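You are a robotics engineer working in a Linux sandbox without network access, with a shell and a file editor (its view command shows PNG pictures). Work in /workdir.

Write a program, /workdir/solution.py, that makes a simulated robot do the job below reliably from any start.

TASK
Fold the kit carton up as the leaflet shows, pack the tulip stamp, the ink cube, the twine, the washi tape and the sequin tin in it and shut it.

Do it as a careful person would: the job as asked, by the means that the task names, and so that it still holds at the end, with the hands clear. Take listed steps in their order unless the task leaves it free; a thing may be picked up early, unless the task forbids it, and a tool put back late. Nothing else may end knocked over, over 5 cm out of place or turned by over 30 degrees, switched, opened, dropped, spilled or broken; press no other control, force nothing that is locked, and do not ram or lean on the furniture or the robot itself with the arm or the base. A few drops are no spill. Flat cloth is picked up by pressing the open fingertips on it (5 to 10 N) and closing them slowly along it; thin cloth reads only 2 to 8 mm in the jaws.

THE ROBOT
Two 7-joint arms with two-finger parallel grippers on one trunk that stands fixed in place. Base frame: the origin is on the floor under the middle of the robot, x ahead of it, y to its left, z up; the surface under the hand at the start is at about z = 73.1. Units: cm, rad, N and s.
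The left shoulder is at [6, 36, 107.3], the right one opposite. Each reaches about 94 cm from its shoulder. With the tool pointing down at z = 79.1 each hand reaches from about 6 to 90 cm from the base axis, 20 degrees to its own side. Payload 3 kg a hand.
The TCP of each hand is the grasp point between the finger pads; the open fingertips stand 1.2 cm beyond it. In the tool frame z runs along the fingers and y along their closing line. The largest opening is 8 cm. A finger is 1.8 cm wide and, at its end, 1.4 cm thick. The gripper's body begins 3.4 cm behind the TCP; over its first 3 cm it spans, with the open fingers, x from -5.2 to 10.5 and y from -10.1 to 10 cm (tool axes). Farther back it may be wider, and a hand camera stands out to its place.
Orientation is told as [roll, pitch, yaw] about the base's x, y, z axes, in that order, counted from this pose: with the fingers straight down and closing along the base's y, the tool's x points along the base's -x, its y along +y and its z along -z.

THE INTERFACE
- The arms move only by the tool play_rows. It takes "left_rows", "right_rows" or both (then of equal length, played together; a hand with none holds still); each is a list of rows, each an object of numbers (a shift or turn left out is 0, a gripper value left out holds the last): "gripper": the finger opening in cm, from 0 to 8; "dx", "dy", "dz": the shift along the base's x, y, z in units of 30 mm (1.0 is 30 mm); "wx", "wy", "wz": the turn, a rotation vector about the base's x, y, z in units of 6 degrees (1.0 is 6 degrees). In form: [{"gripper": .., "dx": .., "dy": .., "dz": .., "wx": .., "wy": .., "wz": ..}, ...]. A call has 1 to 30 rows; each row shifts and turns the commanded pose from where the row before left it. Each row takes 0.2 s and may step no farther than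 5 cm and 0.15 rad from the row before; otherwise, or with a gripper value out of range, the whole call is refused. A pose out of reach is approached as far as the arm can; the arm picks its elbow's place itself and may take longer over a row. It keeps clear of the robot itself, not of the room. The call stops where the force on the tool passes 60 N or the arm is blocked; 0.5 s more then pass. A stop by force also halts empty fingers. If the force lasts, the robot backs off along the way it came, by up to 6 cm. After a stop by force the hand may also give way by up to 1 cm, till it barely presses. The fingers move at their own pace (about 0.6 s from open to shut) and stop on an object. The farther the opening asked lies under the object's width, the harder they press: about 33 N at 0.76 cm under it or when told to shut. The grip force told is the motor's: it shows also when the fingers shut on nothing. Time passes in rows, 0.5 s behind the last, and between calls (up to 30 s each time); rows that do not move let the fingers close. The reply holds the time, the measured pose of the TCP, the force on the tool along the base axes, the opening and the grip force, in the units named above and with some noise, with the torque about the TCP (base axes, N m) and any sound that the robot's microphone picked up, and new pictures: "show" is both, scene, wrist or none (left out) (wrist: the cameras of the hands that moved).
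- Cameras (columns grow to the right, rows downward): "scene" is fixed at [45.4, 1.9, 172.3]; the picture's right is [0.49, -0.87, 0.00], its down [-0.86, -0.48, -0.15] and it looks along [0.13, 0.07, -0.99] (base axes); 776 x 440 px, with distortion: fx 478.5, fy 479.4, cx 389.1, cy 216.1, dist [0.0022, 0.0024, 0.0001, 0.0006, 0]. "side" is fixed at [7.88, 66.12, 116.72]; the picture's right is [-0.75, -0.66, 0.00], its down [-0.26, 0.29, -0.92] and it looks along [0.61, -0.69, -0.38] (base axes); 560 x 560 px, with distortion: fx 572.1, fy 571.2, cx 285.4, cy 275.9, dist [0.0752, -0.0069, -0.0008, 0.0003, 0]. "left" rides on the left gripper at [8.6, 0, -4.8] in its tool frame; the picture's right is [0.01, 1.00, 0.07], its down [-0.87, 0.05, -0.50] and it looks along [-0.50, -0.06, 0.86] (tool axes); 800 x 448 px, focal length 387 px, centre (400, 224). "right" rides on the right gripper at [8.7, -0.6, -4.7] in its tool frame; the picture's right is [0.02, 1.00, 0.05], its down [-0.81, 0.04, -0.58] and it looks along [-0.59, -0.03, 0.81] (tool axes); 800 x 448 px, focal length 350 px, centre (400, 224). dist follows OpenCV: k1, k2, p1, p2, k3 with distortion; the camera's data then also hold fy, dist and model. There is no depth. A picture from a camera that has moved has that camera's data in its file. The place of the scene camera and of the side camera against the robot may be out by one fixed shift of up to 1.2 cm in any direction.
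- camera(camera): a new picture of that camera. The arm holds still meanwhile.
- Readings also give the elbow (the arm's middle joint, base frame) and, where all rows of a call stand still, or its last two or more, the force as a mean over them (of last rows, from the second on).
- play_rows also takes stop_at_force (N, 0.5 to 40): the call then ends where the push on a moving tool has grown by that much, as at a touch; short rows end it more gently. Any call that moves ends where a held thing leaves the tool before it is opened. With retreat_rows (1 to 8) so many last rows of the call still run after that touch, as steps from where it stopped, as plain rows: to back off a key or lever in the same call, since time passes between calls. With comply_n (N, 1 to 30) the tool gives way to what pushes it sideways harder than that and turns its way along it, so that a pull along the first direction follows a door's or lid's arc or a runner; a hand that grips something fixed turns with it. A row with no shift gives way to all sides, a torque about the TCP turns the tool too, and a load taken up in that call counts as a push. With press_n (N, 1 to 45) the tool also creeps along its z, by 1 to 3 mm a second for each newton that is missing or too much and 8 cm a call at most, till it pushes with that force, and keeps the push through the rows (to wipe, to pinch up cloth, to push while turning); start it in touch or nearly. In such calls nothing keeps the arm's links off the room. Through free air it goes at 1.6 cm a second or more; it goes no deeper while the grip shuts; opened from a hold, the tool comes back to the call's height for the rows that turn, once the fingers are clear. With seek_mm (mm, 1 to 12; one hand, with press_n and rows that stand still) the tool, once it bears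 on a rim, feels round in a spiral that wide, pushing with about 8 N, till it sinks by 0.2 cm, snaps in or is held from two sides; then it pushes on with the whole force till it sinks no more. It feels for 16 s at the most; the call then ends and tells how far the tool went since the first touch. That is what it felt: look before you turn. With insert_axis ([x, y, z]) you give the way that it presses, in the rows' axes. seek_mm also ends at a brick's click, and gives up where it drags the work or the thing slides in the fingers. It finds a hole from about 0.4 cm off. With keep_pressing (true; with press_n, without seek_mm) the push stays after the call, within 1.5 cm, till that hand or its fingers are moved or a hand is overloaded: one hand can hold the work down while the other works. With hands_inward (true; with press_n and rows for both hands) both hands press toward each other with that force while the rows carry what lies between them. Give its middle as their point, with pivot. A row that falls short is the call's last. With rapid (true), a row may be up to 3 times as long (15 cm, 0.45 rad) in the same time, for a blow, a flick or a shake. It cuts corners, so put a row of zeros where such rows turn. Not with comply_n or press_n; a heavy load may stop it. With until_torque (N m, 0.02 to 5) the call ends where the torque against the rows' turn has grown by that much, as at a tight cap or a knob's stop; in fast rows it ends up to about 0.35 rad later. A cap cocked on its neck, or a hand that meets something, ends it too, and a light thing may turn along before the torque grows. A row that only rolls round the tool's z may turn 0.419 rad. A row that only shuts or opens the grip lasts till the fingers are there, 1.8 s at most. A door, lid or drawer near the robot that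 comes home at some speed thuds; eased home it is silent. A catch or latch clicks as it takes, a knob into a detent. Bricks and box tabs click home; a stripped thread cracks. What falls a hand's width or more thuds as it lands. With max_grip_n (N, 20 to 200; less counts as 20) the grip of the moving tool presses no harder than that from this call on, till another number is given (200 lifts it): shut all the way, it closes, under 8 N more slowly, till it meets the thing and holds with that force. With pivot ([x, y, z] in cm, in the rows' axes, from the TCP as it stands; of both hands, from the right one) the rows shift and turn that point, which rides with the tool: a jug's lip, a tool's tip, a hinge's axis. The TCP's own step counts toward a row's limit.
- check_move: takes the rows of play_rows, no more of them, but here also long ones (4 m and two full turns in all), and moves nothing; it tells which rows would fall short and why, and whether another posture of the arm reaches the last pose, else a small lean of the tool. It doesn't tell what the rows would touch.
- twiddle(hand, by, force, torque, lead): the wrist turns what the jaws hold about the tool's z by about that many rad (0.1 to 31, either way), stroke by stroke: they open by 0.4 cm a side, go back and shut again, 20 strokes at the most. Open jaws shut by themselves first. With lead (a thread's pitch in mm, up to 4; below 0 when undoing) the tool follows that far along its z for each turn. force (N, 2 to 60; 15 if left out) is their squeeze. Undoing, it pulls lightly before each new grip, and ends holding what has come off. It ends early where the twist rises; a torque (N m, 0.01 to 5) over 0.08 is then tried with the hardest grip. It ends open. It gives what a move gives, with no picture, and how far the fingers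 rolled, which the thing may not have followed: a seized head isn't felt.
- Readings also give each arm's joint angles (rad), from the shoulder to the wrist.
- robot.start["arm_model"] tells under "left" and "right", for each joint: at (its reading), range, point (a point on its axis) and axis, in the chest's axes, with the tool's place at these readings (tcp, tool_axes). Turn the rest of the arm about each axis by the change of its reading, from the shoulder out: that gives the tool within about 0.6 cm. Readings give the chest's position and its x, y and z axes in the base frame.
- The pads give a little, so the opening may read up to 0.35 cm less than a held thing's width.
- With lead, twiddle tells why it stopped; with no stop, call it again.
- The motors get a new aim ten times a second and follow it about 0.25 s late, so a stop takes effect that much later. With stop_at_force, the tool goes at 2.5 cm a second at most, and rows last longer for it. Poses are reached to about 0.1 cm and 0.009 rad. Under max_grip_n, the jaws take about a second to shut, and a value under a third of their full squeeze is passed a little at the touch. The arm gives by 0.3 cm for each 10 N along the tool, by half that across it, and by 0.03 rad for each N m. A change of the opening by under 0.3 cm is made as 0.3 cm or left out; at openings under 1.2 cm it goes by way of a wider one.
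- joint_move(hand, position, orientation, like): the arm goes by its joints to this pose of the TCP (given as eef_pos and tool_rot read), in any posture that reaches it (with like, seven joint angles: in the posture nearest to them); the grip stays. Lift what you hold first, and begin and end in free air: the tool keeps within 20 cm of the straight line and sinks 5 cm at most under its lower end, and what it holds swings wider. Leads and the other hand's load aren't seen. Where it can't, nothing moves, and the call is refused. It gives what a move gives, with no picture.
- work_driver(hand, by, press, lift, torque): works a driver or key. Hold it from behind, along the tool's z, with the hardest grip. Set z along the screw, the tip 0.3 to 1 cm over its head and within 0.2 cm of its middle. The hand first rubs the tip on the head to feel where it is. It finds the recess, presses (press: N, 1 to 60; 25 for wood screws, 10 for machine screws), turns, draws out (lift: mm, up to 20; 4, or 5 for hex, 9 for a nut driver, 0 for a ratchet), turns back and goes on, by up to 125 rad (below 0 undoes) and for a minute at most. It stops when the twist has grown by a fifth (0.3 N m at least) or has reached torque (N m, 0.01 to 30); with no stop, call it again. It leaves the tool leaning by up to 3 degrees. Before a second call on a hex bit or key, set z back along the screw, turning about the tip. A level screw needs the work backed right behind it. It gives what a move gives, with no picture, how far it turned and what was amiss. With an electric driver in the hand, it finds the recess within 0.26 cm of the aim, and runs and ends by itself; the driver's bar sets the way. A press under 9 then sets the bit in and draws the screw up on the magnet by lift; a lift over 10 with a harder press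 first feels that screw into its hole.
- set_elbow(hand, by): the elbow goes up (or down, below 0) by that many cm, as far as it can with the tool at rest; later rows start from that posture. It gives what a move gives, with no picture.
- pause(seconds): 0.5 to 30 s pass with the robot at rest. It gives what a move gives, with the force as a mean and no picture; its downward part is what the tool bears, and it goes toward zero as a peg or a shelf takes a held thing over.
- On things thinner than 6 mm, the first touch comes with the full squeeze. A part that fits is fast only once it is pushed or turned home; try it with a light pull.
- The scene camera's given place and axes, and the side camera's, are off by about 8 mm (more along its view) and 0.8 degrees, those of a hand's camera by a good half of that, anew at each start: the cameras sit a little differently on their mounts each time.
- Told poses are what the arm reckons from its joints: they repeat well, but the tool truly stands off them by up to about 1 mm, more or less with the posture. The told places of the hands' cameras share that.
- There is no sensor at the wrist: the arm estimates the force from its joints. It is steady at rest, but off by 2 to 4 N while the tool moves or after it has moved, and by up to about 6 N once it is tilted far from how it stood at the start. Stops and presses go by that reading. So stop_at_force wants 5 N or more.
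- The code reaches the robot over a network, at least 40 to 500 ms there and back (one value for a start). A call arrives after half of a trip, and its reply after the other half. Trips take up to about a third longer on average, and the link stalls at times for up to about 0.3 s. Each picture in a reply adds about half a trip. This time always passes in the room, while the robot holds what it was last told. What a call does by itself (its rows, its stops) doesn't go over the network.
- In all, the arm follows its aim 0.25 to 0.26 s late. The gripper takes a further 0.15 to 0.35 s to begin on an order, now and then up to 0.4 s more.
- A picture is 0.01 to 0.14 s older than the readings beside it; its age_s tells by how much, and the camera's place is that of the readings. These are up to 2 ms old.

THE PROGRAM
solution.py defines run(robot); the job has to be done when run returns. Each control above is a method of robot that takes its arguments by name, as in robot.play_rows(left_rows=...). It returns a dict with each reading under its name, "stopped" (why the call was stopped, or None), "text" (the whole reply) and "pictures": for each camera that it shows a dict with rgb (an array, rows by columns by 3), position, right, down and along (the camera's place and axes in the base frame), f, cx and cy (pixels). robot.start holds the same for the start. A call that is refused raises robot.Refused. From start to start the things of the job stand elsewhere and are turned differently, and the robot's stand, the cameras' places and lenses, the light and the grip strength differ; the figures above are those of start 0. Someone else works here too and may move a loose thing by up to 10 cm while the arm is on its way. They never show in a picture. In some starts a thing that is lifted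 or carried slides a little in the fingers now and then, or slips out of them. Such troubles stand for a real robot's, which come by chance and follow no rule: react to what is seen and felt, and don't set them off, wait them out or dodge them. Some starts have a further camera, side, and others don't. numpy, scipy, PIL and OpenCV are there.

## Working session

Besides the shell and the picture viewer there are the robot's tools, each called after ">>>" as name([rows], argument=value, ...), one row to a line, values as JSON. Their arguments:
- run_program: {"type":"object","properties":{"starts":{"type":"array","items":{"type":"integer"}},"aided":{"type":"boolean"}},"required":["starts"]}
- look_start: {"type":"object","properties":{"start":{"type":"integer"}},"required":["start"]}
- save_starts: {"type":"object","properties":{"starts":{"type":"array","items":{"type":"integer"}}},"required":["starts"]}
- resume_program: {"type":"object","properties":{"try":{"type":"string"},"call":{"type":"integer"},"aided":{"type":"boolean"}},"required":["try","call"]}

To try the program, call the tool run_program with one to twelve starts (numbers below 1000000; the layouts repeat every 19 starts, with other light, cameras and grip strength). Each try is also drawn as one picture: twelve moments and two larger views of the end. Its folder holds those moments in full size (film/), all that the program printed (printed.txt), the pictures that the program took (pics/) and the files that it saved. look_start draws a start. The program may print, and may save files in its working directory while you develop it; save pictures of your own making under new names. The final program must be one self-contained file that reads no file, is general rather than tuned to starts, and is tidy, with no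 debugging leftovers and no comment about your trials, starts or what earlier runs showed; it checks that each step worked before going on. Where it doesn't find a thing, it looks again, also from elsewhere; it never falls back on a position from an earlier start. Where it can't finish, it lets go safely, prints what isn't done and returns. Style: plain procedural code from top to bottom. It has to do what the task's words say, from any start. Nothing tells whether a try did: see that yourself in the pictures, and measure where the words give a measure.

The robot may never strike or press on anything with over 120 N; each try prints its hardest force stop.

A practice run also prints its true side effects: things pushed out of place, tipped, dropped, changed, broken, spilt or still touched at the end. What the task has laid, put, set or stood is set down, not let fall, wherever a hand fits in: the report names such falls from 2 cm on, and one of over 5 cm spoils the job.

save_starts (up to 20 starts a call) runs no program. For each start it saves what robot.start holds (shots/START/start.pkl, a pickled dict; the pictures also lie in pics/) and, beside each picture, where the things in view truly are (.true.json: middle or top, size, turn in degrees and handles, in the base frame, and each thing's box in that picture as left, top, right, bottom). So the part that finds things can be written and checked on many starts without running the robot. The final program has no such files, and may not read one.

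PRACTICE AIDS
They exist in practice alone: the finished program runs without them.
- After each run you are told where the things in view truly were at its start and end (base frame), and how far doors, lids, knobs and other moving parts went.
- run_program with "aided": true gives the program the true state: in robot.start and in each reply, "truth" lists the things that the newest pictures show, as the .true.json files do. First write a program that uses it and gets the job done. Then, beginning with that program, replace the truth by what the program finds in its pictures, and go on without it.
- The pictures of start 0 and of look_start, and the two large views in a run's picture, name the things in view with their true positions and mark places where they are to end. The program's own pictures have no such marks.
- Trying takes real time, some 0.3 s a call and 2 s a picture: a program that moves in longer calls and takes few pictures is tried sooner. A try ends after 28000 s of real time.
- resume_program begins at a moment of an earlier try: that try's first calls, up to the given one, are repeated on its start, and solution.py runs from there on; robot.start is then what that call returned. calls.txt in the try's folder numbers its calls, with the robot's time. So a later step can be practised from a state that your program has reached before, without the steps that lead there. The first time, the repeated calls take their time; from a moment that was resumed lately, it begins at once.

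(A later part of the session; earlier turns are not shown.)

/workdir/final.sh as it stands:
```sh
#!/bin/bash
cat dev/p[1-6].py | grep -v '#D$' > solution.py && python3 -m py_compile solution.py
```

>>> run_program(starts=[355,353], aided=true)

```text
start 355: the program ran to its end; ended at 146 s after 48 calls; force stops 0; side effects: none; picture: runs/095_start355/film.png
truly, at the start (base frame, cm): kit carton middle [57.2, -1.3, 73.4], turned -9.0 degrees; tulip stamp middle [81.4, 0.3, 74.3], turned 153.0 degrees; kit carton inside top [57.3, -1.1, 73.6], turned -9.0 degrees; ink cube middle [78.8, 13.1, 74.2], turned -39.0 degrees; twine middle [71.6, -18.4, 74.3], turned -81.0 degrees; washi tape middle [80.9, -32.5, 74.1], turned 16.0 degrees; sequin tin middle [77.4, -5.0, 74.2], turned -159.0 degrees; model window wall middle [62.9, -45.0, 79.6], turned -15.0 degrees; model tulip middle [51.6, -47.4, 76.9], turned -105.0 degrees; kit carton left lid wing middle [51.0, 22.2, 73.4], turned to 0.0 degrees (shut 90.0, open 0.0); model clock wall middle [64.8, -51.0, 79.6], turned -15.0 degrees; kit carton lid middle [60.6, 20.4, 73.4], turned to 0.0 degrees (shut 90.0, open 0.0); kit carton left back ear middle [48.4, 11.4, 73.4], turned to 0.0 degrees (shut 90.0, open 0.0); kit carton inner wall middle [54.7, -18.0, 73.4], turned to 0.0 degrees (shut 90.0, open 0.0); wall rack middle [59.9, -46.7, 74.6], turned -105.0 degrees; kit carton back wall middle [58.9, 9.8, 73.4], turned to -0.0 degrees (shut 90.0, open 0.0)
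truly, at the end (base frame, cm): kit carton middle [57.2, -1.3, 73.4], turned -9.0 degrees; tulip stamp middle [81.4, 0.3, 74.3], turned 153.0 degrees; kit carton inside top [57.3, -1.1, 73.6], turned -9.0 degrees; ink cube middle [78.8, 13.1, 74.2], turned -39.0 degrees; twine middle [64.5, -25.1, 74.3], turned -81.0 degrees; washi tape middle [80.9, -32.5, 74.1], turned 16.0 degrees; sequin tin middle [77.4, -5.0, 74.2], turned -159.0 degrees; kit carton right front ear middle [66.1, -14.0, 73.4], turned to 0.0 degrees (shut 90.0, open 0.0); kit carton right side middle [67.8, -2.9, 73.4], turned to 0.0 degrees (shut 90.0, open 0.0); kit carton wall top middle [55.1, -15.2, 73.4], turned to -0.0 degrees (shut 90.0, open 0.0); kit carton inner wall middle [54.7, -18.0, 73.4], turned to -0.0 degrees (shut 90.0, open 0.0); kit carton front wall middle [55.6, -12.4, 73.4], turned to 0.0 degrees (shut 90.0, open 0.0); kit carton right back ear middle [69.5, 8.2, 73.4], turned to 0.0 degrees (shut 90.0, open 0.0); carton leaflet middle [96.3, -6.5, 86.6], turned -92.0 degrees; kit carton left front ear middle [45.0, -10.8, 73.4], turned to 0.0 degrees (shut 90.0, open 0.0); model window wall middle [62.9, -45.0, 79.6], turned -15.0 degrees
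truly, parts that move: kit carton left lid wing turns from 90 (shut) to 0 (open) degrees: 0 at the start, 0 to 0 on the way, 0 at the end; kit carton lid turns from 90 (shut) to 0 (open) degrees: 0 at the start, 0 to 0 on the way, 0 at the end; kit carton left back ear turns from 90 (shut) to 0 (open) degrees: 0 at the start, 0 to 0 on the way, 0 at the end; kit carton inner wall turns from 90 (shut) to 0 (open) degrees: 0 at the start, 0 to 0 on the way, -0 at the end; kit carton back wall turns from 90 (shut) to 0 (open) degrees: -0 at the start, -0 to -0 on the way, -0 at the end; kit carton wall top turns from 90 (shut) to 0 (open) degrees: -0 at the start, -0 to -0 on the way, -0 at the end; kit carton front wall turns from 90 (shut) to 0 (open) degrees: -0 at the start, -0 to -0 on the way, 0 at the end; kit carton right front ear turns from 90 (shut) to 0 (open) degrees: -0 at the start, -0 to -0 on the way, 0 at the end
lay_out: the twine was not gripped

start 353: the program ran to its end; ended at 618 s after 229 calls; force stops 0; side effects: none; picture: runs/095_start353/film.png
truly, at the start (base frame, cm): kit carton middle [62.0, -15.2, 73.3], turned -22.0 degrees; tulip stamp middle [76.4, 23.5, 74.1], turned 86.0 degrees; kit carton inside top [62.0, -15.1, 73.4], turned -22.0 degrees; ink cube middle [87.9, 4.9, 74.1], turned -126.0 degrees; twine middle [79.3, -13.0, 74.2], turned -74.0 degrees; washi tape middle [76.0, -34.9, 74.0], turned -101.0 degrees; sequin tin middle [74.4, -26.8, 74.1], turned 152.0 degrees; kit carton wall top middle [56.7, -28.3, 73.3], turned to 0.0 degrees (shut 90.0, open 0.0); kit carton inner wall middle [55.6, -31.0, 73.3], turned to 0.0 degrees (shut 90.0, open 0.0); kit carton front wall middle [57.8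, -25.7, 73.3], turned to 0.0 degrees (shut 90.0, open 0.0); model tulip middle [56.8, -44.1, 76.6], turned -109.0 degrees; kit carton left front ear middle [47.8, -21.7, 73.3], turned to 0.0 degrees (shut 90.0, open 0.0); model window wall middle [67.7, -42.4, 79.2], turned -19.0 degrees; kit carton right front ear middle [67.7, -29.7, 73.3], turned to 0.0 degrees (shut 90.0, open 0.0); kit carton left lid wing middle [61.3, 9.0, 73.3], turned to 0.0 degrees (shut 90.0, open 0.0); kit carton left side middle [52.0, -11.2, 73.3], turned to -0.0 degrees (shut 90.0, open 0.0)
truly, at the end (base frame, cm): kit carton middle [59.7, -2.6, 73.3], turned -4.0 degrees; tulip stamp middle [82.6, 23.7, 74.1], turned 179.0 degrees; kit carton inside top [59.7, -2.4, 73.4], turned -4.0 degrees; ink cube middle [82.4, 35.8, 74.1], turned 1.0 degrees; twine middle [81.5, -19.1, 74.2], turned -89.0 degrees; washi tape middle [79.9, -34.7, 74.0], turned -42.0 degrees; sequin tin middle [80.1, -27.6, 74.1], turned 167.0 degrees; model tulip middle [56.8, -44.1, 76.6], turned -109.0 degrees; model desk top middle [48.7, -61.8, 73.6], turned -69.0 degrees; model drawer unit middle [56.9, -60.9, 76.0], turned -66.0 degrees; model window wall middle [67.7, -42.4, 79.2], turned -19.0 degrees; model clock wall middle [69.1, -48.3, 79.2], turned -19.0 degrees; wall rack middle [64.7, -43.8, 74.4], turned -109.0 degrees; model book chest middle [48.5, -77.3, 74.8], turned -70.0 degrees
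truly, parts that move: kit carton wall top turns from 90 (shut) to 0 (open) degrees: 0 at the start, 0 to 0 on the way, -0 at the end; kit carton inner wall turns from 90 (shut) to 0 (open) degrees: 0 at the start, 0 to 0 on the way, 0 at the end; kit carton front wall turns from 90 (shut) to 0 (open) degrees: 0 at the start, 0 to 0 on the way, 0 at the end; kit carton left front ear turns from 90 (shut) to 0 (open) degrees: 0 at the start, -46.9 to 0 on the way, -23.4 at the end; kit carton right front ear turns from 90 (shut) to 0 (open) degrees: 0 at the start, -56.9 to 0 on the way, -29.2 at the end; kit carton left lid wing turns from 90 (shut) to 0 (open) degrees: 0 at the start, 0 to 0.1 on the way, 0.1 at the end; kit carton left side turns from 90 (shut) to 0 (open) degrees: -0 at the start, -0 to 151.4 on the way, 89.7 at the end; kit carton left back ear turns from 90 (shut) to 0 (open) degrees: -0 at the start, -46.8 to 0.7 on the way, -23.3 at the end
```

```bash
cd /workdir && ./final.sh; for s in 355 353; do grep -E "fold_over|TROUBLE|require" runs/095_start$s/log.txt | sed -E 's/L\[[^]]*\] (F\[[^]]*\]) g[0-9.]*/L\1/; s/<raise_sides:[0-9]*//' | cut -c1-190; echo; done
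```

```text
TROUBLE n49 the twine was not gripped

  n203 t543 fold_over:1067 LF[-7,3,30] R[-15.68,-6.86,12.56] F[1,2,-0] g0.0 C[0.1,0.0,0.2] y-0 t0
look n205 fold_over seen146 err[-0.07,-0.05] y0.4
  n206 t546 fold_over:1069 LF[-6,3,29] R[-15.62,-6.85,2.84] F[0,1,0] g0.0 C[0.2,0.1,0.2] y-0 t0
  n207 t552 fold_over:1070 LF[1,1,26] R[-5.44,-6.88,3.74] F[-2,1,18] g0.0 C[0.6,0.1,0.2] y1 t0 ns=145 nfe=-22 nbe=-22
  n208 t554 fold_over:1070 LF[2,1,26] R[-5.38,-6.86,3.69] F[-1,2,15] g0.0 C[0.6,0.1,0.2] y1 t0 ns=147 nfe=-29 nbe=-29
  n209 t563 dwell:464<fold_over:1071 LF[1,1,26] R[-5.32,-6.86,3.50] F[2,2,11] g0.0 C[0.6,-0.0,0.2] y1 t0 ns=151 nfe=-47 nbe=-47
  n210 t567 fold_over:1073 LF[1,1,26] R[-11.01,-6.91,12.56] F[1,2,-1] g0.0 C[0.6,-0.0,0.2] y1 t0 ns=90 nfe=-23 nbe=-23
  n211 t570 fold_over:1067 LF[1,1,26] R[15.74,-6.85,12.47] F[0,1,-0] g0.0 C[0.6,-0.0,0.2] y1 t0
look n213 fold_over seen123 err[-0.16,-0.00] y-0.2 ns=91 nfe=-24 nbe=-25
  n214 t574 fold_over:1069 LF[1,1,26] R[15.80,-6.93,2.86] F[0,2,1] g0.0 C[0.2,0.0,0.2] y0 t0
  n215 t580 fold_over:1070 LF[1,0,25] R[5.95,-7.03,3.98] F[1,-0,18] g0.0 C[0.1,-0.0,0.2] y0 t0 fs=144 ffe=-20 fbe=-20
  n216 t581 fold_over:1070 LF[1,1,25] R[5.83,-6.99,3.81] F[1,-0,16] g0.0 C[0.1,-0.0,0.2] y0 t0 fs=147 ffe=-29 fbe=-29
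  n217 t591 dwell:464<fold_over:1071 LF[1,1,26] R[5.69,-7.01,3.46] F[-1,-0,9] g0.0 C[0.1,-0.0,0.2] y0 t0 fs=154 ffe=-57 fbe=-57
  n218 t595 fold_over:1073 LF[1,1,26] R[11.17,-6.98,12.55] F[1,2,-2] g0.0 C[0.1,-0.0,0.2] y0 t0 fs=91 ffe=-29 fbe=-29
look n222 require seen169 err[-0.06,-0.12] y0.5 fs=93 ffe=-29 fbe=-28
```

```bash
cd /workdir && cmp solution.py dev/bak094/solution.py && echo SAME && wc solution.py && python3 -m py_compile solution.py && echo compiled && grep -n -i -E "open\(|pickle|imwrite|savez|np\.save|truth|debug|TODO|start [0-9]|trial|earlier run" solution.py
```

```text
SAME
 1510  9442 70304 solution.py
compiled
253:        trial = moved(shift)
254:        rims = carton_rims(trial)
256:            weight * ((project(picture, rims[face, index], trial) - found) * normals).sum(1)
605:        trials = [{**state, name: angle} for angle in range(-50 * ('ear' in name.split()), 101, 5)]
606:        scores = [agreement(pictures, trial) - 3 * abs(trial[name] - state[name]) for trial in trials]
607:        state, seen = max((state, seen), fit(pictures, trials[np.argmax(scores)], spread), key=lambda found: found[1])
```

```bash
cd /workdir && sed -n 1,140p solution.py
```

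```text
"""Fold the kit carton, pack the five craft things in it and shut it.

Lengths are in cm and angles in degrees. Unless said otherwise, places are in the carton's frame:
the origin is on the table under the middle of the carton's floor, y points to the lid and z up.
"""
import re
from types import SimpleNamespace

import cv2
import numpy as np
from scipy.spatial import ConvexHull, cKDTree
from scipy.spatial.transform import Rotation

X, Y, Z = np.eye(3)
HANDS = {'left': 1, 'right': -1}    # and the side of the robot that each is on
ENDS = {-1: 'near', 1: 'far'}       # the carton's sides along its x, as the robot sees them
DOWN = np.diag([-1., 1., -1.])      # the tool's axes with the fingers straight down
TIP = 1.18                          # from the TCP to the end of the fingers
CARD = .3                           # thickness of the card
WALL, LID, FLAP = 5.1, 16.28, 4.19  # lengths of the panels
FINE, COARSE = .15, .5              # pitches of the views from above
CARRY = 8.6                         # height of the TCP at which a thing clears the carton's walls
EMPTY = 1.2                         # jaws that shut farther than this hold none of the things
THING_HEIGHT = 1.95
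THINGS = {'washi tape': ((4.4,), 1), 'ink cube': ((3.55, 3.55), 90), 'tulip stamp': ((3.6, 4.4), 180),
          'twine': ((3.8,), 1), 'sequin tin': ((4.5,), 1)}      # usual size of the top, and its symmetry
SLOTS = {'ink cube': (.2, .35), 'tulip stamp': (-4.4, .35), 'twine': (4.6, .35),
         'washi tape': (0, -4.45), 'sequin tin': (0, 5.25)}     # a cross, clear of the lid's wings and flap

job = SimpleNamespace()             # the robot, its last reply and all that has been found out


class Trouble(Exception):
    """A step did not work."""


# ---------------------------------------------------------------- geometry

def vec(*numbers):
    return np.array(numbers, float)


def cos_sin(angle):
    return np.cos(np.radians(angle)), np.sin(np.radians(angle))


def rot(turn):
    """The matrix of a rotation vector."""
    return cv2.Rodrigues(np.radians(turn))[0]


def wrap(angle, period=360):
    return (angle + period / 2) % period - period / 2


def grid(low, high, pitch):
    """Points of a plane, rows along x and columns along y."""
    return np.stack(np.meshgrid(*map(np.arange, low, high, (pitch, pitch)), indexing='ij'), -1)


def disc(radius):
    return cv2.getStructuringElement(cv2.MORPH_ELLIPSE, (2 * round(radius) + 1,) * 2)


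def die_cut():
    """The flat blank: for each panel its parent, a point of its crease, the way it points and its outline."""
    def whole(half):
        return half + [(-x, y) for x, y in half[::-1]]
    panels = {
        'floor': (None, (0, 0), Y, whole([(8.17, -8.68), (8.17, 8.68)])),
        'front': ('floor', (0, -8.68), -Y, whole([(8.34, -8.68), (8.34, -13.78)])),
        'top': ('front', (0, -13.78), -Y, whole([(7.9, -13.78), (7.9, -14.44)])),
        'inner': ('top', (0, -14.44), -Y, whole([(7.9, -14.44), (7.6, -19.3)])),
        'back': ('floor', (0, 8.68), Y, whole([(8.17, 8.68), (8.17, 13.78)])),
        'lid': ('back', (0, 13.78), Y, whole([(7.75, 13.78), (7.75, 30.06)])),
        'flap': ('lid', (0, 30.06), Y, whole([(7.1, 30.06), (5.95, 34.25)]))}
    side = [(8.17, -8.32), (13.27, -8.32), (13.27, 8.32), (8.17, 8.32)]
    ear = [(8.49, 8.32), (13.1, 8.32), (13.1, 12.3), (12.1, 14.2), (8.49, 14.2)]
    wing = [(7.75, 14.25), (9.2, 14.9), (10.3, 16), (11.2, 17.4), (11.9, 19.2), (11.9, 27.7), (7.75, 29.3)]
    tab = [(2.85, -19.3), (2.85, -19.6), (6.15, -19.6), (6.15, -19.3)]
    for name, s in (('near', -1), ('far', 1)):
        panels[name + ' side'] = ('floor', (s * 8.17, 0), s * X, vec(*side) * (s, 1))
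        panels[name + ' front ear'] = (name + ' side', (0, -8.32), -Y, vec(*ear) * (s, -1))
        panels[name + ' back ear'] = (name + ' side', (0, 8.32), Y, vec(*ear) * (s, 1))
        panels[name + ' wing'] = ('lid', (s * 7.72, 0), s * X, vec(*wing) * (s, 1))
        panels[name + ' tab'] = ('inner', (0, -19.3), -Y, vec(*tab) * (s, 1))
    return panels


def rim(outline):
    """Points along an outline: on the card's lower face, on its upper face, and a little farther along."""
    corners = vec(*outline)
    here, ahead = [], []
    for a, b in zip(corners, np.roll(corners, -1, 0)):
        points = np.linspace(a, b, int(np.linalg.norm(b - a) / .5) + 2)[:-1]
        here.append(points)
        ahead.append(points + .1 * (b - a) / np.linalg.norm(b - a))
    return np.stack([np.insert(np.vstack(p), 2, z, 1) for p, z in ((here, 0), (here, CARD), (ahead, 0))])


PLAN = grid((10, -75), (110, 75), COARSE)      # the cells of all maps, in the base frame
PANELS = die_cut()
RIMS = {name: rim(panel[3]) for name, panel in PANELS.items()}
CUTS = np.cumsum([points.shape[1] for points in RIMS.values()])[:-1]


def frame(state=None):
    """Origin and axes of the carton's frame in the base frame."""
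    state = state or job.state
    return vec(state['x'], state['y'], state['z']), rot(state['yaw'] * Z)


def carton_rims(state):
    """The rims of all panels in the base frame, folded to the angles in state."""
    placed = {None: frame(state)}
    for name, (parent, crease, way, _) in PANELS.items():
        origin, axes = placed[parent]
        if state[name]:
            crease, fold = vec(*crease, CARD / 2), rot(state[name] * vec(way[1], -way[0], 0))
            origin, axes = origin + axes @ (crease - fold @ crease), axes @ fold
        placed[name] = origin, axes
    return np.concatenate([placed[name][0] + RIMS[name] @ placed[name][1].T for name in PANELS], 1)


def fill_panels(shape, pixels):
    mask = np.zeros(shape[:2], np.uint8)
    for panel in np.split(pixels[:2], CUTS, 1):
        hull = cv2.convexHull(np.round(np.clip(panel, -9999, 9999) * 8).astype(np.int32).reshape(-1, 2))
        cv2.fillConvexPoly(mask, hull, 1, shift=3)
    return mask


def cells(points):
    """Column and row on the maps of points of the base frame."""
    return (points[..., :2] - PLAN[0, 0])[..., ::-1] / COARSE


def footprint(state):
    return fill_panels(PLAN.shape, cells(carton_rims(state)))
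```

```bash
cd /workdir && sed -n 140,640p solution.py
```

```text
# ---------------------------------------------------------------- seeing the carton

def camera_pose(picture, state):
    """Place and axes of a picture's camera, with the error of its mount taken out."""
    error = vec(*[state[picture['name'], i] for i in range(6)])
    axes = np.column_stack([picture['right'], picture['down'], picture['along']])
    return picture['position'] + axes @ error[:3], axes @ rot(error[3:])


def project(picture, points, state=None):
    """Pixels of points of the base frame."""
    place, axes = camera_pose(picture, state or job.state)
    seen = (points - place) @ axes
    flat = seen[..., :2] / np.maximum(seen[..., 2:], 1)
    if 'dist' in picture:
        k1, k2, p1, p2, k3 = picture['dist']
        r2 = np.minimum((flat ** 2).sum(-1, keepdims=True), 2)
        flat = flat * (1 + r2 * (k1 + r2 * (k2 + r2 * k3)) + 2 * flat @ vec([p2], [p1])) + r2 * vec(p2, p1)
    return flat * (picture['f'], picture.get('fy', picture['f'])) + (picture['cx'] - .5, picture['cy'] - .5)


def sample(image, pixels, outside=0):
    """An image's values at a list or a grid of pixels."""
    grid = np.clip(pixels, -9, 9999).astype(np.float32).reshape(-1, pixels.shape[-2], 2)
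    values = cv2.remap(image, grid, None, cv2.INTER_LINEAR, borderValue=(outside,) * 4)
    return values.reshape(pixels.shape[:-1] + image.shape[2:])


def from_above(picture, points, height):
    """The picture's colours at these points, so high over the table; 0 where it doesn't show them."""
    rgb = picture['rgb']
    if picture['name'] in HANDS:
        rgb = rgb[:int(.72 * len(rgb))]     # the fingers fill the rest
    pixels = project(picture, np.insert(points, 2, job.state['z'] + height, -1))
    shown = ((pixels > 1) & (pixels < vec(*rgb.shape[1::-1]) - 2)).all(-1, keepdims=True)
    return sample(rgb.astype(np.float32), pixels) * shown


def warmth(rgb):
    """High on the card, low on the table, and in between on the robot."""
    rgb = cv2.GaussianBlur(rgb.astype(np.float32), (0, 0), 1)
    return (rgb[..., 0] - rgb[..., 2]) / (rgb.sum(-1) + 30)


def silhouette(picture, state):
    return fill_panels(picture['rgb'].shape, project(picture, carton_rims(state), state))


def mark_card(picture):
    """Add to a picture where it shows card (1) or table (-1), and the edges between them with their normals."""
    tone = warmth(picture['rgb'])
    mask = silhouette(picture, job.state)
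    around = cv2.dilate(mask, np.ones((61, 61), np.uint8)) > mask
    card = np.percentile(tone[mask > 0] if mask.any() else tone, 60)
    table = np.percentile(tone[around] if around.any() else tone, 25)
    tone = (tone - table) / np.clip(card - table, .12, .35) - .5
    inside = (tone > 0).astype(np.uint8)
    rows, columns = np.nonzero(inside - cv2.erode(inside, None))
    slope = np.column_stack([g[rows, columns] for g in np.gradient(tone)[::-1]])
    steep = np.linalg.norm(slope, axis=1, keepdims=True) + 1e-6
    normals = -slope / steep
    pixels = np.column_stack([columns, rows]) + normals * tone[rows, columns, None] / steep
    sharp = np.flatnonzero(steep[:, 0] > .08)[:30000]
    pixels, normals = np.vstack([pixels[sharp], (0, 0)]), np.vstack([normals[sharp], (0, 0)])
    real = (sample(tone, pixels + 3 * normals) < -.2) & (sample(tone, pixels - 3 * normals) > .15)
    real[-1] = True
    picture['card'] = (tone > .2).astype(int) - (tone < -.3)
    picture['edges'] = cKDTree(np.hstack([pixels, 30 * normals])[real])


def agreement(pictures, state):
    """How many more pixels of card than of table the pictures show where state has the carton."""
    return sum((picture['card'] * silhouette(picture, state)).sum() for picture in pictures)


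def match(picture, state, reach):
    """Pair the outline that state predicts with the edges seen within reach (cm) of it."""
    rims = carton_rims(state)
    pixels = project(picture, rims, state)
    mask = fill_panels(picture['rgb'].shape, pixels)
    along = pixels[2] - pixels[0]
    normals = along[:, ::-1] * (1, -1) / (np.linalg.norm(along, axis=1, keepdims=True) + 1e-9)
    index = np.tile(np.arange(len(normals)), 2)
    normals = np.vstack([normals, -normals])
    face = (((pixels[1] - pixels[0])[index] * normals).sum(1) > 0).astype(int)
    at = pixels[face, index]
    bare = (sample(mask, at + 2.5 * normals, 1) == 0) & (sample(mask, at + 6 * normals, 1) == 0)
    face, index, at, normals = face[bare], index[bare], at[bare], normals[bare]
    size = np.linalg.norm(rims[0, index] - picture['position'], axis=1) / picture['f']
    _, nearest = picture['edges'].query(np.hstack([at, 30 * normals]))
    found = picture['edges'].data[nearest]
    agree = (found[:, 2:] * normals).sum(1) > 25
    miss = np.linalg.norm(found[:, :2] - at, axis=1) / (reach / size + 1.5)
    across = ((found[:, :2] - at) * normals).sum(1) / (reach / size + 1)
    weight = agree * (miss < 2.5) * np.clip(1 - across ** 2, 0, 1)
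    return face, index, found[:, :2], normals, weight


def fit(pictures, state, spread, reaches=(2, 2, 1, 1, .5, .5, .25, .15, .15)):
    """Move the entries of state named in spread (their uncertainty) until the outline fits the pictures.

    Gives the new state, and how many cm of the outline were seen where they belong.
    """
    for picture in pictures:
        if 'edges' not in picture:
            mark_card(picture)

    def moved(shift):
        return {**state, **{key: state[key] + s * spread[key] for key, s in zip(spread, shift)}}

    def errors(shift):
        trial = moved(shift)
        rims = carton_rims(trial)
        return np.concatenate([4 * shift] + [
            weight * ((project(picture, rims[face, index], trial) - found) * normals).sum(1)
            for picture, (face, index, found, normals, weight) in zip(pictures, pairs)])

    shift = np.zeros(len(spread))
    for reach in reaches:
        pairs = [match(picture, moved(shift), reach) for picture in pictures]
        now = errors(shift)
        slopes = np.column_stack([(errors(shift + step) - now) / .01 for step in .01 * np.eye(len(shift))])
        shift -= np.linalg.lstsq(slopes, now, rcond=None)[0]
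    seen = np.zeros(len(carton_rims(state)[0]))
    for _, index, _, _, weight in pairs:
        np.maximum.at(seen, index, weight)
    return moved(shift), seen.sum() / 2


def search(picture, yaws, radius=999):
    """The carton's likeliest pose in a picture, within a radius of where it was."""
    beyond = np.linalg.norm(PLAN - frame()[0][:2], axis=-1) > radius
    card = np.clip(warmth(from_above(picture, PLAN, 0)) / .1, -1, 1)
    row, column = np.array(card.shape) // 2
    best = -np.inf, None
    for yaw in yaws:
        shape = footprint({**job.state, 'x': PLAN[row, column, 0], 'y': PLAN[row, column, 1], 'yaw': yaw})
        score = cv2.filter2D(card, -1, 3. * shape - 2 * cv2.dilate(shape, disc(6)), borderType=cv2.BORDER_CONSTANT)
        score[beyond] = -np.inf
        if score.max() > best[0]:
            x, y = PLAN.reshape(-1, 2)[score.argmax()]
            best = score.max(), {**job.state, 'x': x, 'y': y, 'yaw': yaw}
    return best[1]


# ---------------------------------------------------------------- seeing the table and the things

def bare_table(picture, around):
    """The cells where a picture shows the smooth surface that most of the cells in around belong to."""
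    colours = from_above(picture, PLAN, 0)
    shown = colours[..., 1] > 0
    around = around & shown
    if around.sum() < 600:
        return around & False
    tones = cv2.medianBlur(np.log(colours + 15).astype(np.float32), 3)
    tint = np.dstack([np.diff(tones), tones[..., 1]])
    bluer = around & (tint[..., 1] >= np.median(tint[around, 1]))
    off = abs(tint - np.median(tint[bluer], 0))
    smooth = cv2.morphologyEx(tones, cv2.MORPH_GRADIENT, disc(1)).max(-1) < .17
    _, patches = cv2.connectedComponents(cv2.erode(np.uint8(smooth & shown & (off < (.25, .2, 1)).all(-1)), disc(1)))
    sure = np.bincount(patches[around & (off < (.08, .06, .3)).all(-1) & (patches > 0)], minlength=patches.max() + 1)
    return cv2.dilate(np.uint8(sure[patches] > 60), disc(2)) > 0


def map_table(pictures):
    """Find the table's front left corner, the bare places on and beside it, and the room to anything large."""
    carton = cv2.dilate(footprint(job.state), disc(2)) > 0
    around = cv2.dilate(footprint(job.state), disc(12 / COARSE)) > carton
    around = max((bare_table(picture, around) & around for picture in pictures), key=np.sum)
    bare = np.any([bare_table(picture, around) for picture in pictures], 0)
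    if bare.sum() < 500:
        raise Trouble('the table was not seen')
    fits = []
    for yaw in np.arange(-25, 25, .5):
        inward = PLAN[bare] @ rot(yaw * Z)[:2, :2] * (1, -1)
        corner = np.percentile(inward, .2, axis=0)
        fits.append(((inward < corner + 1.5).sum(), yaw, tuple(corner)))
    _, yaw, corner = max(fits)
    axes = rot(yaw * Z)[:2, :2] * (1, -1)
    inward = PLAN @ axes - corner
    beside = (abs(inward - (15, -13)) < (13, 10)).all(-1) & ~carton
    bare |= np.any([bare_table(picture, beside) for picture in pictures], 0) & (inward[..., 1] < -1)
    for thing in job.things.values():
        bare |= np.linalg.norm(PLAN - thing.at, axis=-1) < 3.8
    job.bare = (bare | carton & (inward[..., 1] > 0)) & (inward[..., 0] > 0)
    covered = np.uint8(~bare & ~carton & (inward[..., 0] > 0))
    large = cv2.dilate(cv2.erode(covered, disc(3.5 / COARSE)), disc(5.5 / COARSE)) & covered
    outside, inside = (cv2.distanceTransform(mask, cv2.DIST_L2, 5) for mask in (1 - large, large))
    job.room = (outside - inside) * COARSE
    job.table = SimpleNamespace(corner=axes @ corner, axes=axes, yaw=yaw)


def edge_field(image, faint):
    """Strength and doubled direction of the edges in an image; steps well over faint all count alike."""
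    down, right = np.gradient(cv2.GaussianBlur(image, (0, 0), .7).reshape(*image.shape[:2], -1), axis=(0, 1))
    field = np.dstack([(right ** 2 - down ** 2).sum(-1), (2 * right * down).sum(-1)])
    return field / (np.linalg.norm(field, axis=-1, keepdims=True) + faint ** 2)


def outline_field(corners):
    """The edge field of the convex outline round these points, summing to one."""
    sides = ConvexHull(corners).equations
    beyond = (grid((-3.3, -3.3), (3.4, 3.4), FINE) @ sides[:, :2].T + sides[:, 2]).max(-1)
    field = edge_field(np.clip(.5 - beyond / FINE, 0, 1), 9)
    return (field / np.linalg.norm(field, axis=-1).sum()).astype(np.float32)


def shapes(name, picture):
    """How a thing may show in a picture: its size on the table, its yaw, whether it stands, and its outline."""
    size, symmetry = THINGS[name]
    face = vec(*cos_sin(np.arange(0, 360, 5))).T if len(size) == 1 else vec((1, 1), (1, -1), (-1, 1), (-1, -1))
    face = face * size / 2
    for scale in (.9, .95, 1, 1.05, 1.1):
        for yaw in np.arange(0, symmetry, 7.5):
            yield scale * vec(*size), yaw, False, scale * face @ rot(-yaw * Z)[:2, :2]
    if name in job.falls:
        ray = vec(*job.things[name].at, job.state['z'] + THING_HEIGHT) - picture['position']
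        for along, up in (face.T, face.T[::-1])[:len(set(size))]:
            body = vec(*[(s * THING_HEIGHT / 2, y, z) for s in (1, -1) for y, z in zip(along, up + up.max())])
            for scale in (.93, 1, 1.07):
                for yaw in np.arange(0, 180, 7.5):
                    corners = scale * body @ rot(-yaw * Z) - THING_HEIGHT * Z
                    corners = corners - np.outer(corners[:, 2], ray / ray[2])
                    yield scale * vec(THING_HEIGHT, np.ptp(along)), yaw, True, corners[:, :2]


def expectation(name, points):
    """How far a thing's shape alone counts at these points: where it last was or fell, any face may be up."""
    if name not in job.things:
        return 0
    away = {key: np.linalg.norm(points - thing.at, axis=-1) / 2 for key, thing in job.things.items()}
    free = np.all([away[key] > 1 for key in away if key != name and key not in job.falls], 0)
    if name in job.falls:
        away[name] = np.minimum(away[name], np.linalg.norm(points - job.falls[name], axis=-1) / 20)
    return (.88 - .3 * away[name] ** 2) * (away[name] < 1) * free


def spot_things(picture, low, high):
    """The things that a picture shows between two corners: each by the outline of its top and by its colours."""
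    points = grid(low, high, FINE)
    colours = from_above(picture, points, THING_HEIGHT)
    tones = np.log(colours + 15)
    red, green, blue = np.moveaxis(tones, -1, 0)
    field = edge_field(tones, .05)

    def mean(values, radius):
        patch = disc(radius / FINE)
        return cv2.filter2D(values.astype(np.float32), -1, patch / patch.sum())

    scarlet = (red - green > .55) & (red - blue > .5)
    leafy = (green - red > .08) & (green - blue > .25)
    purple = (np.minimum(red, blue) - green > .1) & (red + blue - 2 * green > .55) & (red - blue < .4)
    lettered = mean(np.linalg.norm(edge_field(tones, .1), axis=-1), 1.1)
    pale = np.clip((mean(green, 1.4) - cv2.erode(mean(green, .2), disc(2.7 / FINE))) / .3, 0, 1)
    cues = {'washi tape': mean(purple, 2.2) / .25,
            'ink cube': np.minimum(mean(scarlet, 2) / .08, mean(abs(red - blue) < .4, 1.4) / .4),
            'tulip stamp': np.minimum(mean(scarlet, 1.6) / .04, 4 * mean(red - blue > .3, 1.5) - 2),
            'twine': np.minimum(mean(leafy, 3) / .02 + .8, pale) * (lettered < .1),
            'sequin tin': pale * (lettered >= .1) * (mean(scarlet, 2) < .02)}
    shown = mean(colours[..., 1] == 0, 2) < .01
    allowed = np.interp(sample(job.room, cells(points)), (-4, -3.5, 0), (0, .9, 1)) * shown
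    expected = {name: expectation(name, points) * shown for name in THINGS}
    found = {}
    for name in sorted(THINGS, key=lambda name: expected[name].max() < .85):    # first those that were last seen here
        likely = np.clip(cues[name], expected[name], 1) * allowed
        for size, yaw, stands, corners in shapes(name, picture):
            outline = outline_field(corners)
            score = likely * sum(cv2.filter2D(field[..., i], -1, outline[..., i]) for i in (0, 1))
            best = np.unravel_index(score.argmax(), score.shape)
            if score[best] > (found[name].score if name in found else .45):
                found[name] = SimpleNamespace(at=points[best], size=size, yaw=yaw, stands=stands, score=score[best])
        if name in found and found[name].score > .7:
            allowed *= np.linalg.norm(points - found[name].at, axis=-1) > 2.5
    return found


# ---------------------------------------------------------------- moving and looking

def tool(yaw, pitch=0, roll=0):
    """Axes of a hand. Yaw turns the side opposite its camera away from x, and pitch leans the hand to that side."""
    return rot(yaw * Z) @ rot(pitch * Y) @ rot(roll * X) @ DOWN


def heading(hand, axes):
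    """The yaw of a hand, counted within the range of its wrist."""
    return wrap(np.degrees(np.arctan2(-axes[0, 1], axes[1, 1])) + 60 * HANDS[hand]) - 60 * HANDS[hand]


def wrist_twist(hand, at, yaw):
    """How far the wrist is turned outward when the hand has this yaw at this point of the base frame."""
    ahead, aside = at[:2] - job.shoulders[hand][:2]
    return HANDS[hand] * (yaw - np.degrees(np.arctan2(aside, ahead)))


def local(place, axes, opening):
    """A waypoint of the base frame in the carton's frame."""
    origin, turn = frame()
    return (place - origin) @ turn, turn.T @ axes, opening


def measured(hand):
    axes = Rotation.from_euler('xyz', job.reply[hand + '_tool_rot']).as_matrix() @ DOWN
    return vec(*job.reply[hand + '_eef_pos']), axes


def turn_between(old, new):
    return Rotation.from_matrix(new @ old.T).as_rotvec(degrees=True)


def row_between(old, new):
    """The row that leads from one waypoint of the base frame to the next."""
    numbers = *(new[0] - old[0]) / 3, *turn_between(old[1], new[1]) / 6, np.clip(new[2], 0, 8)
    return dict(zip(('dx', 'dy', 'dz', 'wx', 'wy', 'wz', 'gripper'), map(float, numbers)))


def note(reply):
    job.reply = reply
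    job.clicks += ' '.join(re.findall('heard:.*', reply['text'])).count('click')


def dwell(seconds=9):
    """Keep still, so that a crease sets."""
    note(job.robot.pause(seconds=seconds))


def move(ways, step=3, turn=7, hold=1, **options):
    """Lead each hand through its waypoints (place, axes, opening), both in step."""
    origin, axes = frame()
    paths = {hand: [job.aim[hand]] for hand in HANDS}
    for i in range(max(map(len, ways.values()))):
        legs = {}
        for hand, path in paths.items():
            goal = ways[hand][i] if i < len(ways.get(hand, ())) else local(*path[-1])
            legs[hand] = origin + axes @ goal[0] - path[-1][0], turn_between(path[-1][1], axes @ goal[1]), goal[2]
        count = 1 + int(max(max(np.linalg.norm(s) / step, np.linalg.norm(t) / turn) for s, t, _ in legs.values()))
        for hand, (shift, twist, opening) in legs.items():
            place, held, _ = paths[hand][-1]
            paths[hand] += [(place + f * shift, rot(f * twist) @ held, opening)
                            for f in np.linspace(0, 1, count + 1)[1:]]
    paths = {hand: path[1:] + path[-1:] * hold for hand, path in paths.items()}
    hands, stops = list(ways), 0
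    while paths['left']:
        rows = {}
        for hand in hands:
            path = [job.aim[hand]] + paths[hand][:30]
            rows[hand + '_rows'] = list(map(row_between, path, path[1:]))
            job.aim[hand] = path[-1]
        note(job.robot.play_rows(**rows, **options))
        done, why = 30, job.reply['stopped']
        if why:
            job.aim = {hand: (*measured(hand), job.aim[hand][2]) for hand in HANDS}
            hands, stops, row = HANDS, stops + 1, re.search(r'row (\d+)', why)
            if 'stop_at_force' in options and 'left the tool' not in why:
                return
            if 'left the tool' not in why or job.held or stops > 5:
                raise Trouble(why)
            done = int(row[1]) - 1 if row else 0    # card that slides out of the jaws is no reason to stop
        paths = {hand: path[done:] for hand, path in paths.items()}
    if job.held and job.reply[job.held.origin[0] + '_finger_gap'] < EMPTY:
        raise Trouble(f'the {job.held.name} slipped out of the fingers')
    for hand in ways:
        if np.linalg.norm(measured(hand)[0] - job.aim[hand][0]) > 2.5:
            job.aim[hand] = (*measured(hand), job.aim[hand][2])
            raise Trouble(f'the {hand} arm fell short')


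def go(hand, *way, **options):
    move({hand: way}, **options)


def nudge(hand, shift=0, opening=None, **options):
    place, axes, last = local(*job.aim[hand])
    go(hand, (place + shift, axes, last if opening is None else opening), **options)


def overreach(hand, places, axes):
    """By how much the arm is too short for its TCP to be at these places of the base frame."""
    to_flange = places - 21 * axes[:, 2] - job.shoulders[hand]
    along = to_flange @ axes[:, 2]
    return np.hypot(along, np.sqrt((to_flange ** 2).sum(-1) - along ** 2) - 8.8) - 71.3


def in_reach(hand, place, axes):
    """A place of the base frame, drawn toward the shoulder as far as the arm needs."""
    outward = (place - job.shoulders[hand]) * (1, 1, 0)
    return place - 1.1 * max(0, overreach(hand, place, axes) - .2) * outward / np.linalg.norm(outward)


def lift(hand, height=13):
    """Ease a hand off what it touches and raise it to this height."""
    place, axes, opening = job.aim[hand]
    way = job.state['z'] + height - place[2]
    if way > 2:
        go(hand, *[local(in_reach(hand, place + rise * Z, axes), axes, opening) for rise in (.5, 1, 1.5, 2, way)])
    if np.linalg.norm(measured(hand)[0] - job.aim[hand][0]) > .4:
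        job.aim[hand] = (*measured(hand), opening)


def bulges(places, axes):
    """Where the body and the camera of a hand stick out, seen from above, with its TCP at each of these places."""
    points = vec([0, 0, 0], [-5.2, 0, -5], [-3, 10, -5], [3, 10, -5], [-3, -10, -5], [3, -10, -5], [10.5, 0, -6],
                 [0, 5, -5], [0, -5, -5], [5, 0, -12], [-5, 0, -12])
    return places[:, None, :2] + (points @ axes.T)[:, :2]


def room_for(places, axes):
    """How far a hand stays from anything large with its TCP at these places of the base frame."""
    return sample(job.room, cells(bulges(places, axes)), 99).min(1)


def travel(hand, place, axes, opening, height=22):
    """Go up, across and down to a pose of the base frame, over whatever stands in the way."""
    start, old, _ = job.aim[hand]
    yaws = heading(hand, old), heading(hand, axes)
    tilt = turn_between(rot((yaws[1] - yaws[0]) * Z) @ old, axes)
    way = [(start + f * (place - start), rot(f * tilt) @ rot(f * (yaws[1] - yaws[0]) * Z) @ old)
           for f in np.linspace(0, 1, 9)]
    if min(room_for(at[None], held)[0] for at, held in way) < 1.5:
        height = max(height, 16)
    lift(hand, height)
    way = [(vec(*at[:2], max(at[2], job.state['z'] + height)), held) for at, held in way] + [(place, axes)]
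    go(hand, *[local(in_reach(hand, at, held), held, opening) for at, held in way], step=4, hold=2)


def come(hand, place, axes, opening):
    """Travel to a pose of the carton's frame."""
    origin, turn = frame()
    travel(hand, origin + turn @ place, turn @ axes, opening)


def park(**swings):
    """Take hands out of the way and out of the scene camera's view, with their elbows swung so far out (rad)."""
    for hand, swing in (swings or dict.fromkeys(HANDS, 0)).items():
        place = vec(40, 52 * HANDS[hand], 106)
        posture = vec(-.19, -.54, -.23, 2.62, -.14, 1.05, -.32) + swing * vec(-.8, 0, .75, 0, .45, 0, -.35)
        if np.linalg.norm(job.aim[hand][0] - place) > 3:
            travel(hand, place, tool(0), 8)
        if abs(posture - job.reply[hand + '_joint angles'])[::2].max() > .12:
            note(job.robot.joint_move(hand=hand, position=place.tolist(), orientation=[0, 0, 0], like=posture.tolist()))
            job.aim[hand] = (*measured(hand), 8)


def snap(camera):
    return {**job.robot.camera(camera=camera)['pictures'][camera], 'name': camera}


def view(hand, point, axes, distance):
    """A picture from a hand's camera, aimed at a point of the table (base frame)."""
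    place, along = job.mounts[hand]
    travel(hand, vec(*point[:2], job.state['z']) - axes @ (place + distance * along), axes, 8)
    return snap(hand)


def look(hand, *panels):
    """Bring the carton's pose and angles up to date; these panels may stand at any angle. Gives the pictures."""
    pictures = [snap(hand), snap('scene')]
    loose = [name for name in PANELS if name in panels or job.state[name] and name not in job.locked]
    spread = {'x': 1, 'y': 1, 'yaw': 3, **dict.fromkeys(loose, 6)}
    state, seen = fit(pictures, job.state, spread)
    elsewhere = fit(pictures, search(pictures[1], job.state['yaw'] + np.arange(-40, 41, 8), 14), spread)
    if elsewhere[1] > 1.2 * seen + 5 and agreement(pictures, elsewhere[0]) > agreement(pictures, state):
        state, seen = elsewhere
    for name in panels:
        trials = [{**state, name: angle} for angle in range(-50 * ('ear' in name.split()), 101, 5)]
        scores = [agreement(pictures, trial) - 3 * abs(trial[name] - state[name]) for trial in trials]
        state, seen = max((state, seen), fit(pictures, trials[np.argmax(scores)], spread), key=lambda found: found[1])
    if seen < 15:
        raise Trouble('the carton was not seen')
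    job.state = state
    return pictures


# ---------------------------------------------------------------- finding everything

def middle(state):
    """The middle of the flat blank in the base frame."""
    origin, axes = frame(state)
    return origin + axes @ (7.3 * Y)


def find_things(pictures, names):
    """The best sighting of each of these things in the pictures."""
    sightings = [spot_things(picture, (30, -55), (98, 75)) for picture in pictures]
    things = {name: thing for name, thing in job.things.items() if name not in names}
    for _, name, i in sorted([(-found[name].score, name, i) for i, found in enumerate(sightings) for name in found]):
        apart = all(np.linalg.norm(sightings[i][name].at - other.at) > 2.5 for other in things.values())
        if name in names and name not in things and apart:
            things[name] = sightings[i][name]
    return things


def look_for(names):
    """Search the table for these things, from other places each time that one is missing."""
    pictures = []
    for ahead, aside in ((78, 16), (58, 12), (80, 30), (55, 50)):
        for hand, side in HANDS.items():
            park()
            pictures.append(view(hand, (ahead, aside * side), tool(0, 10), 42))
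        park()
```

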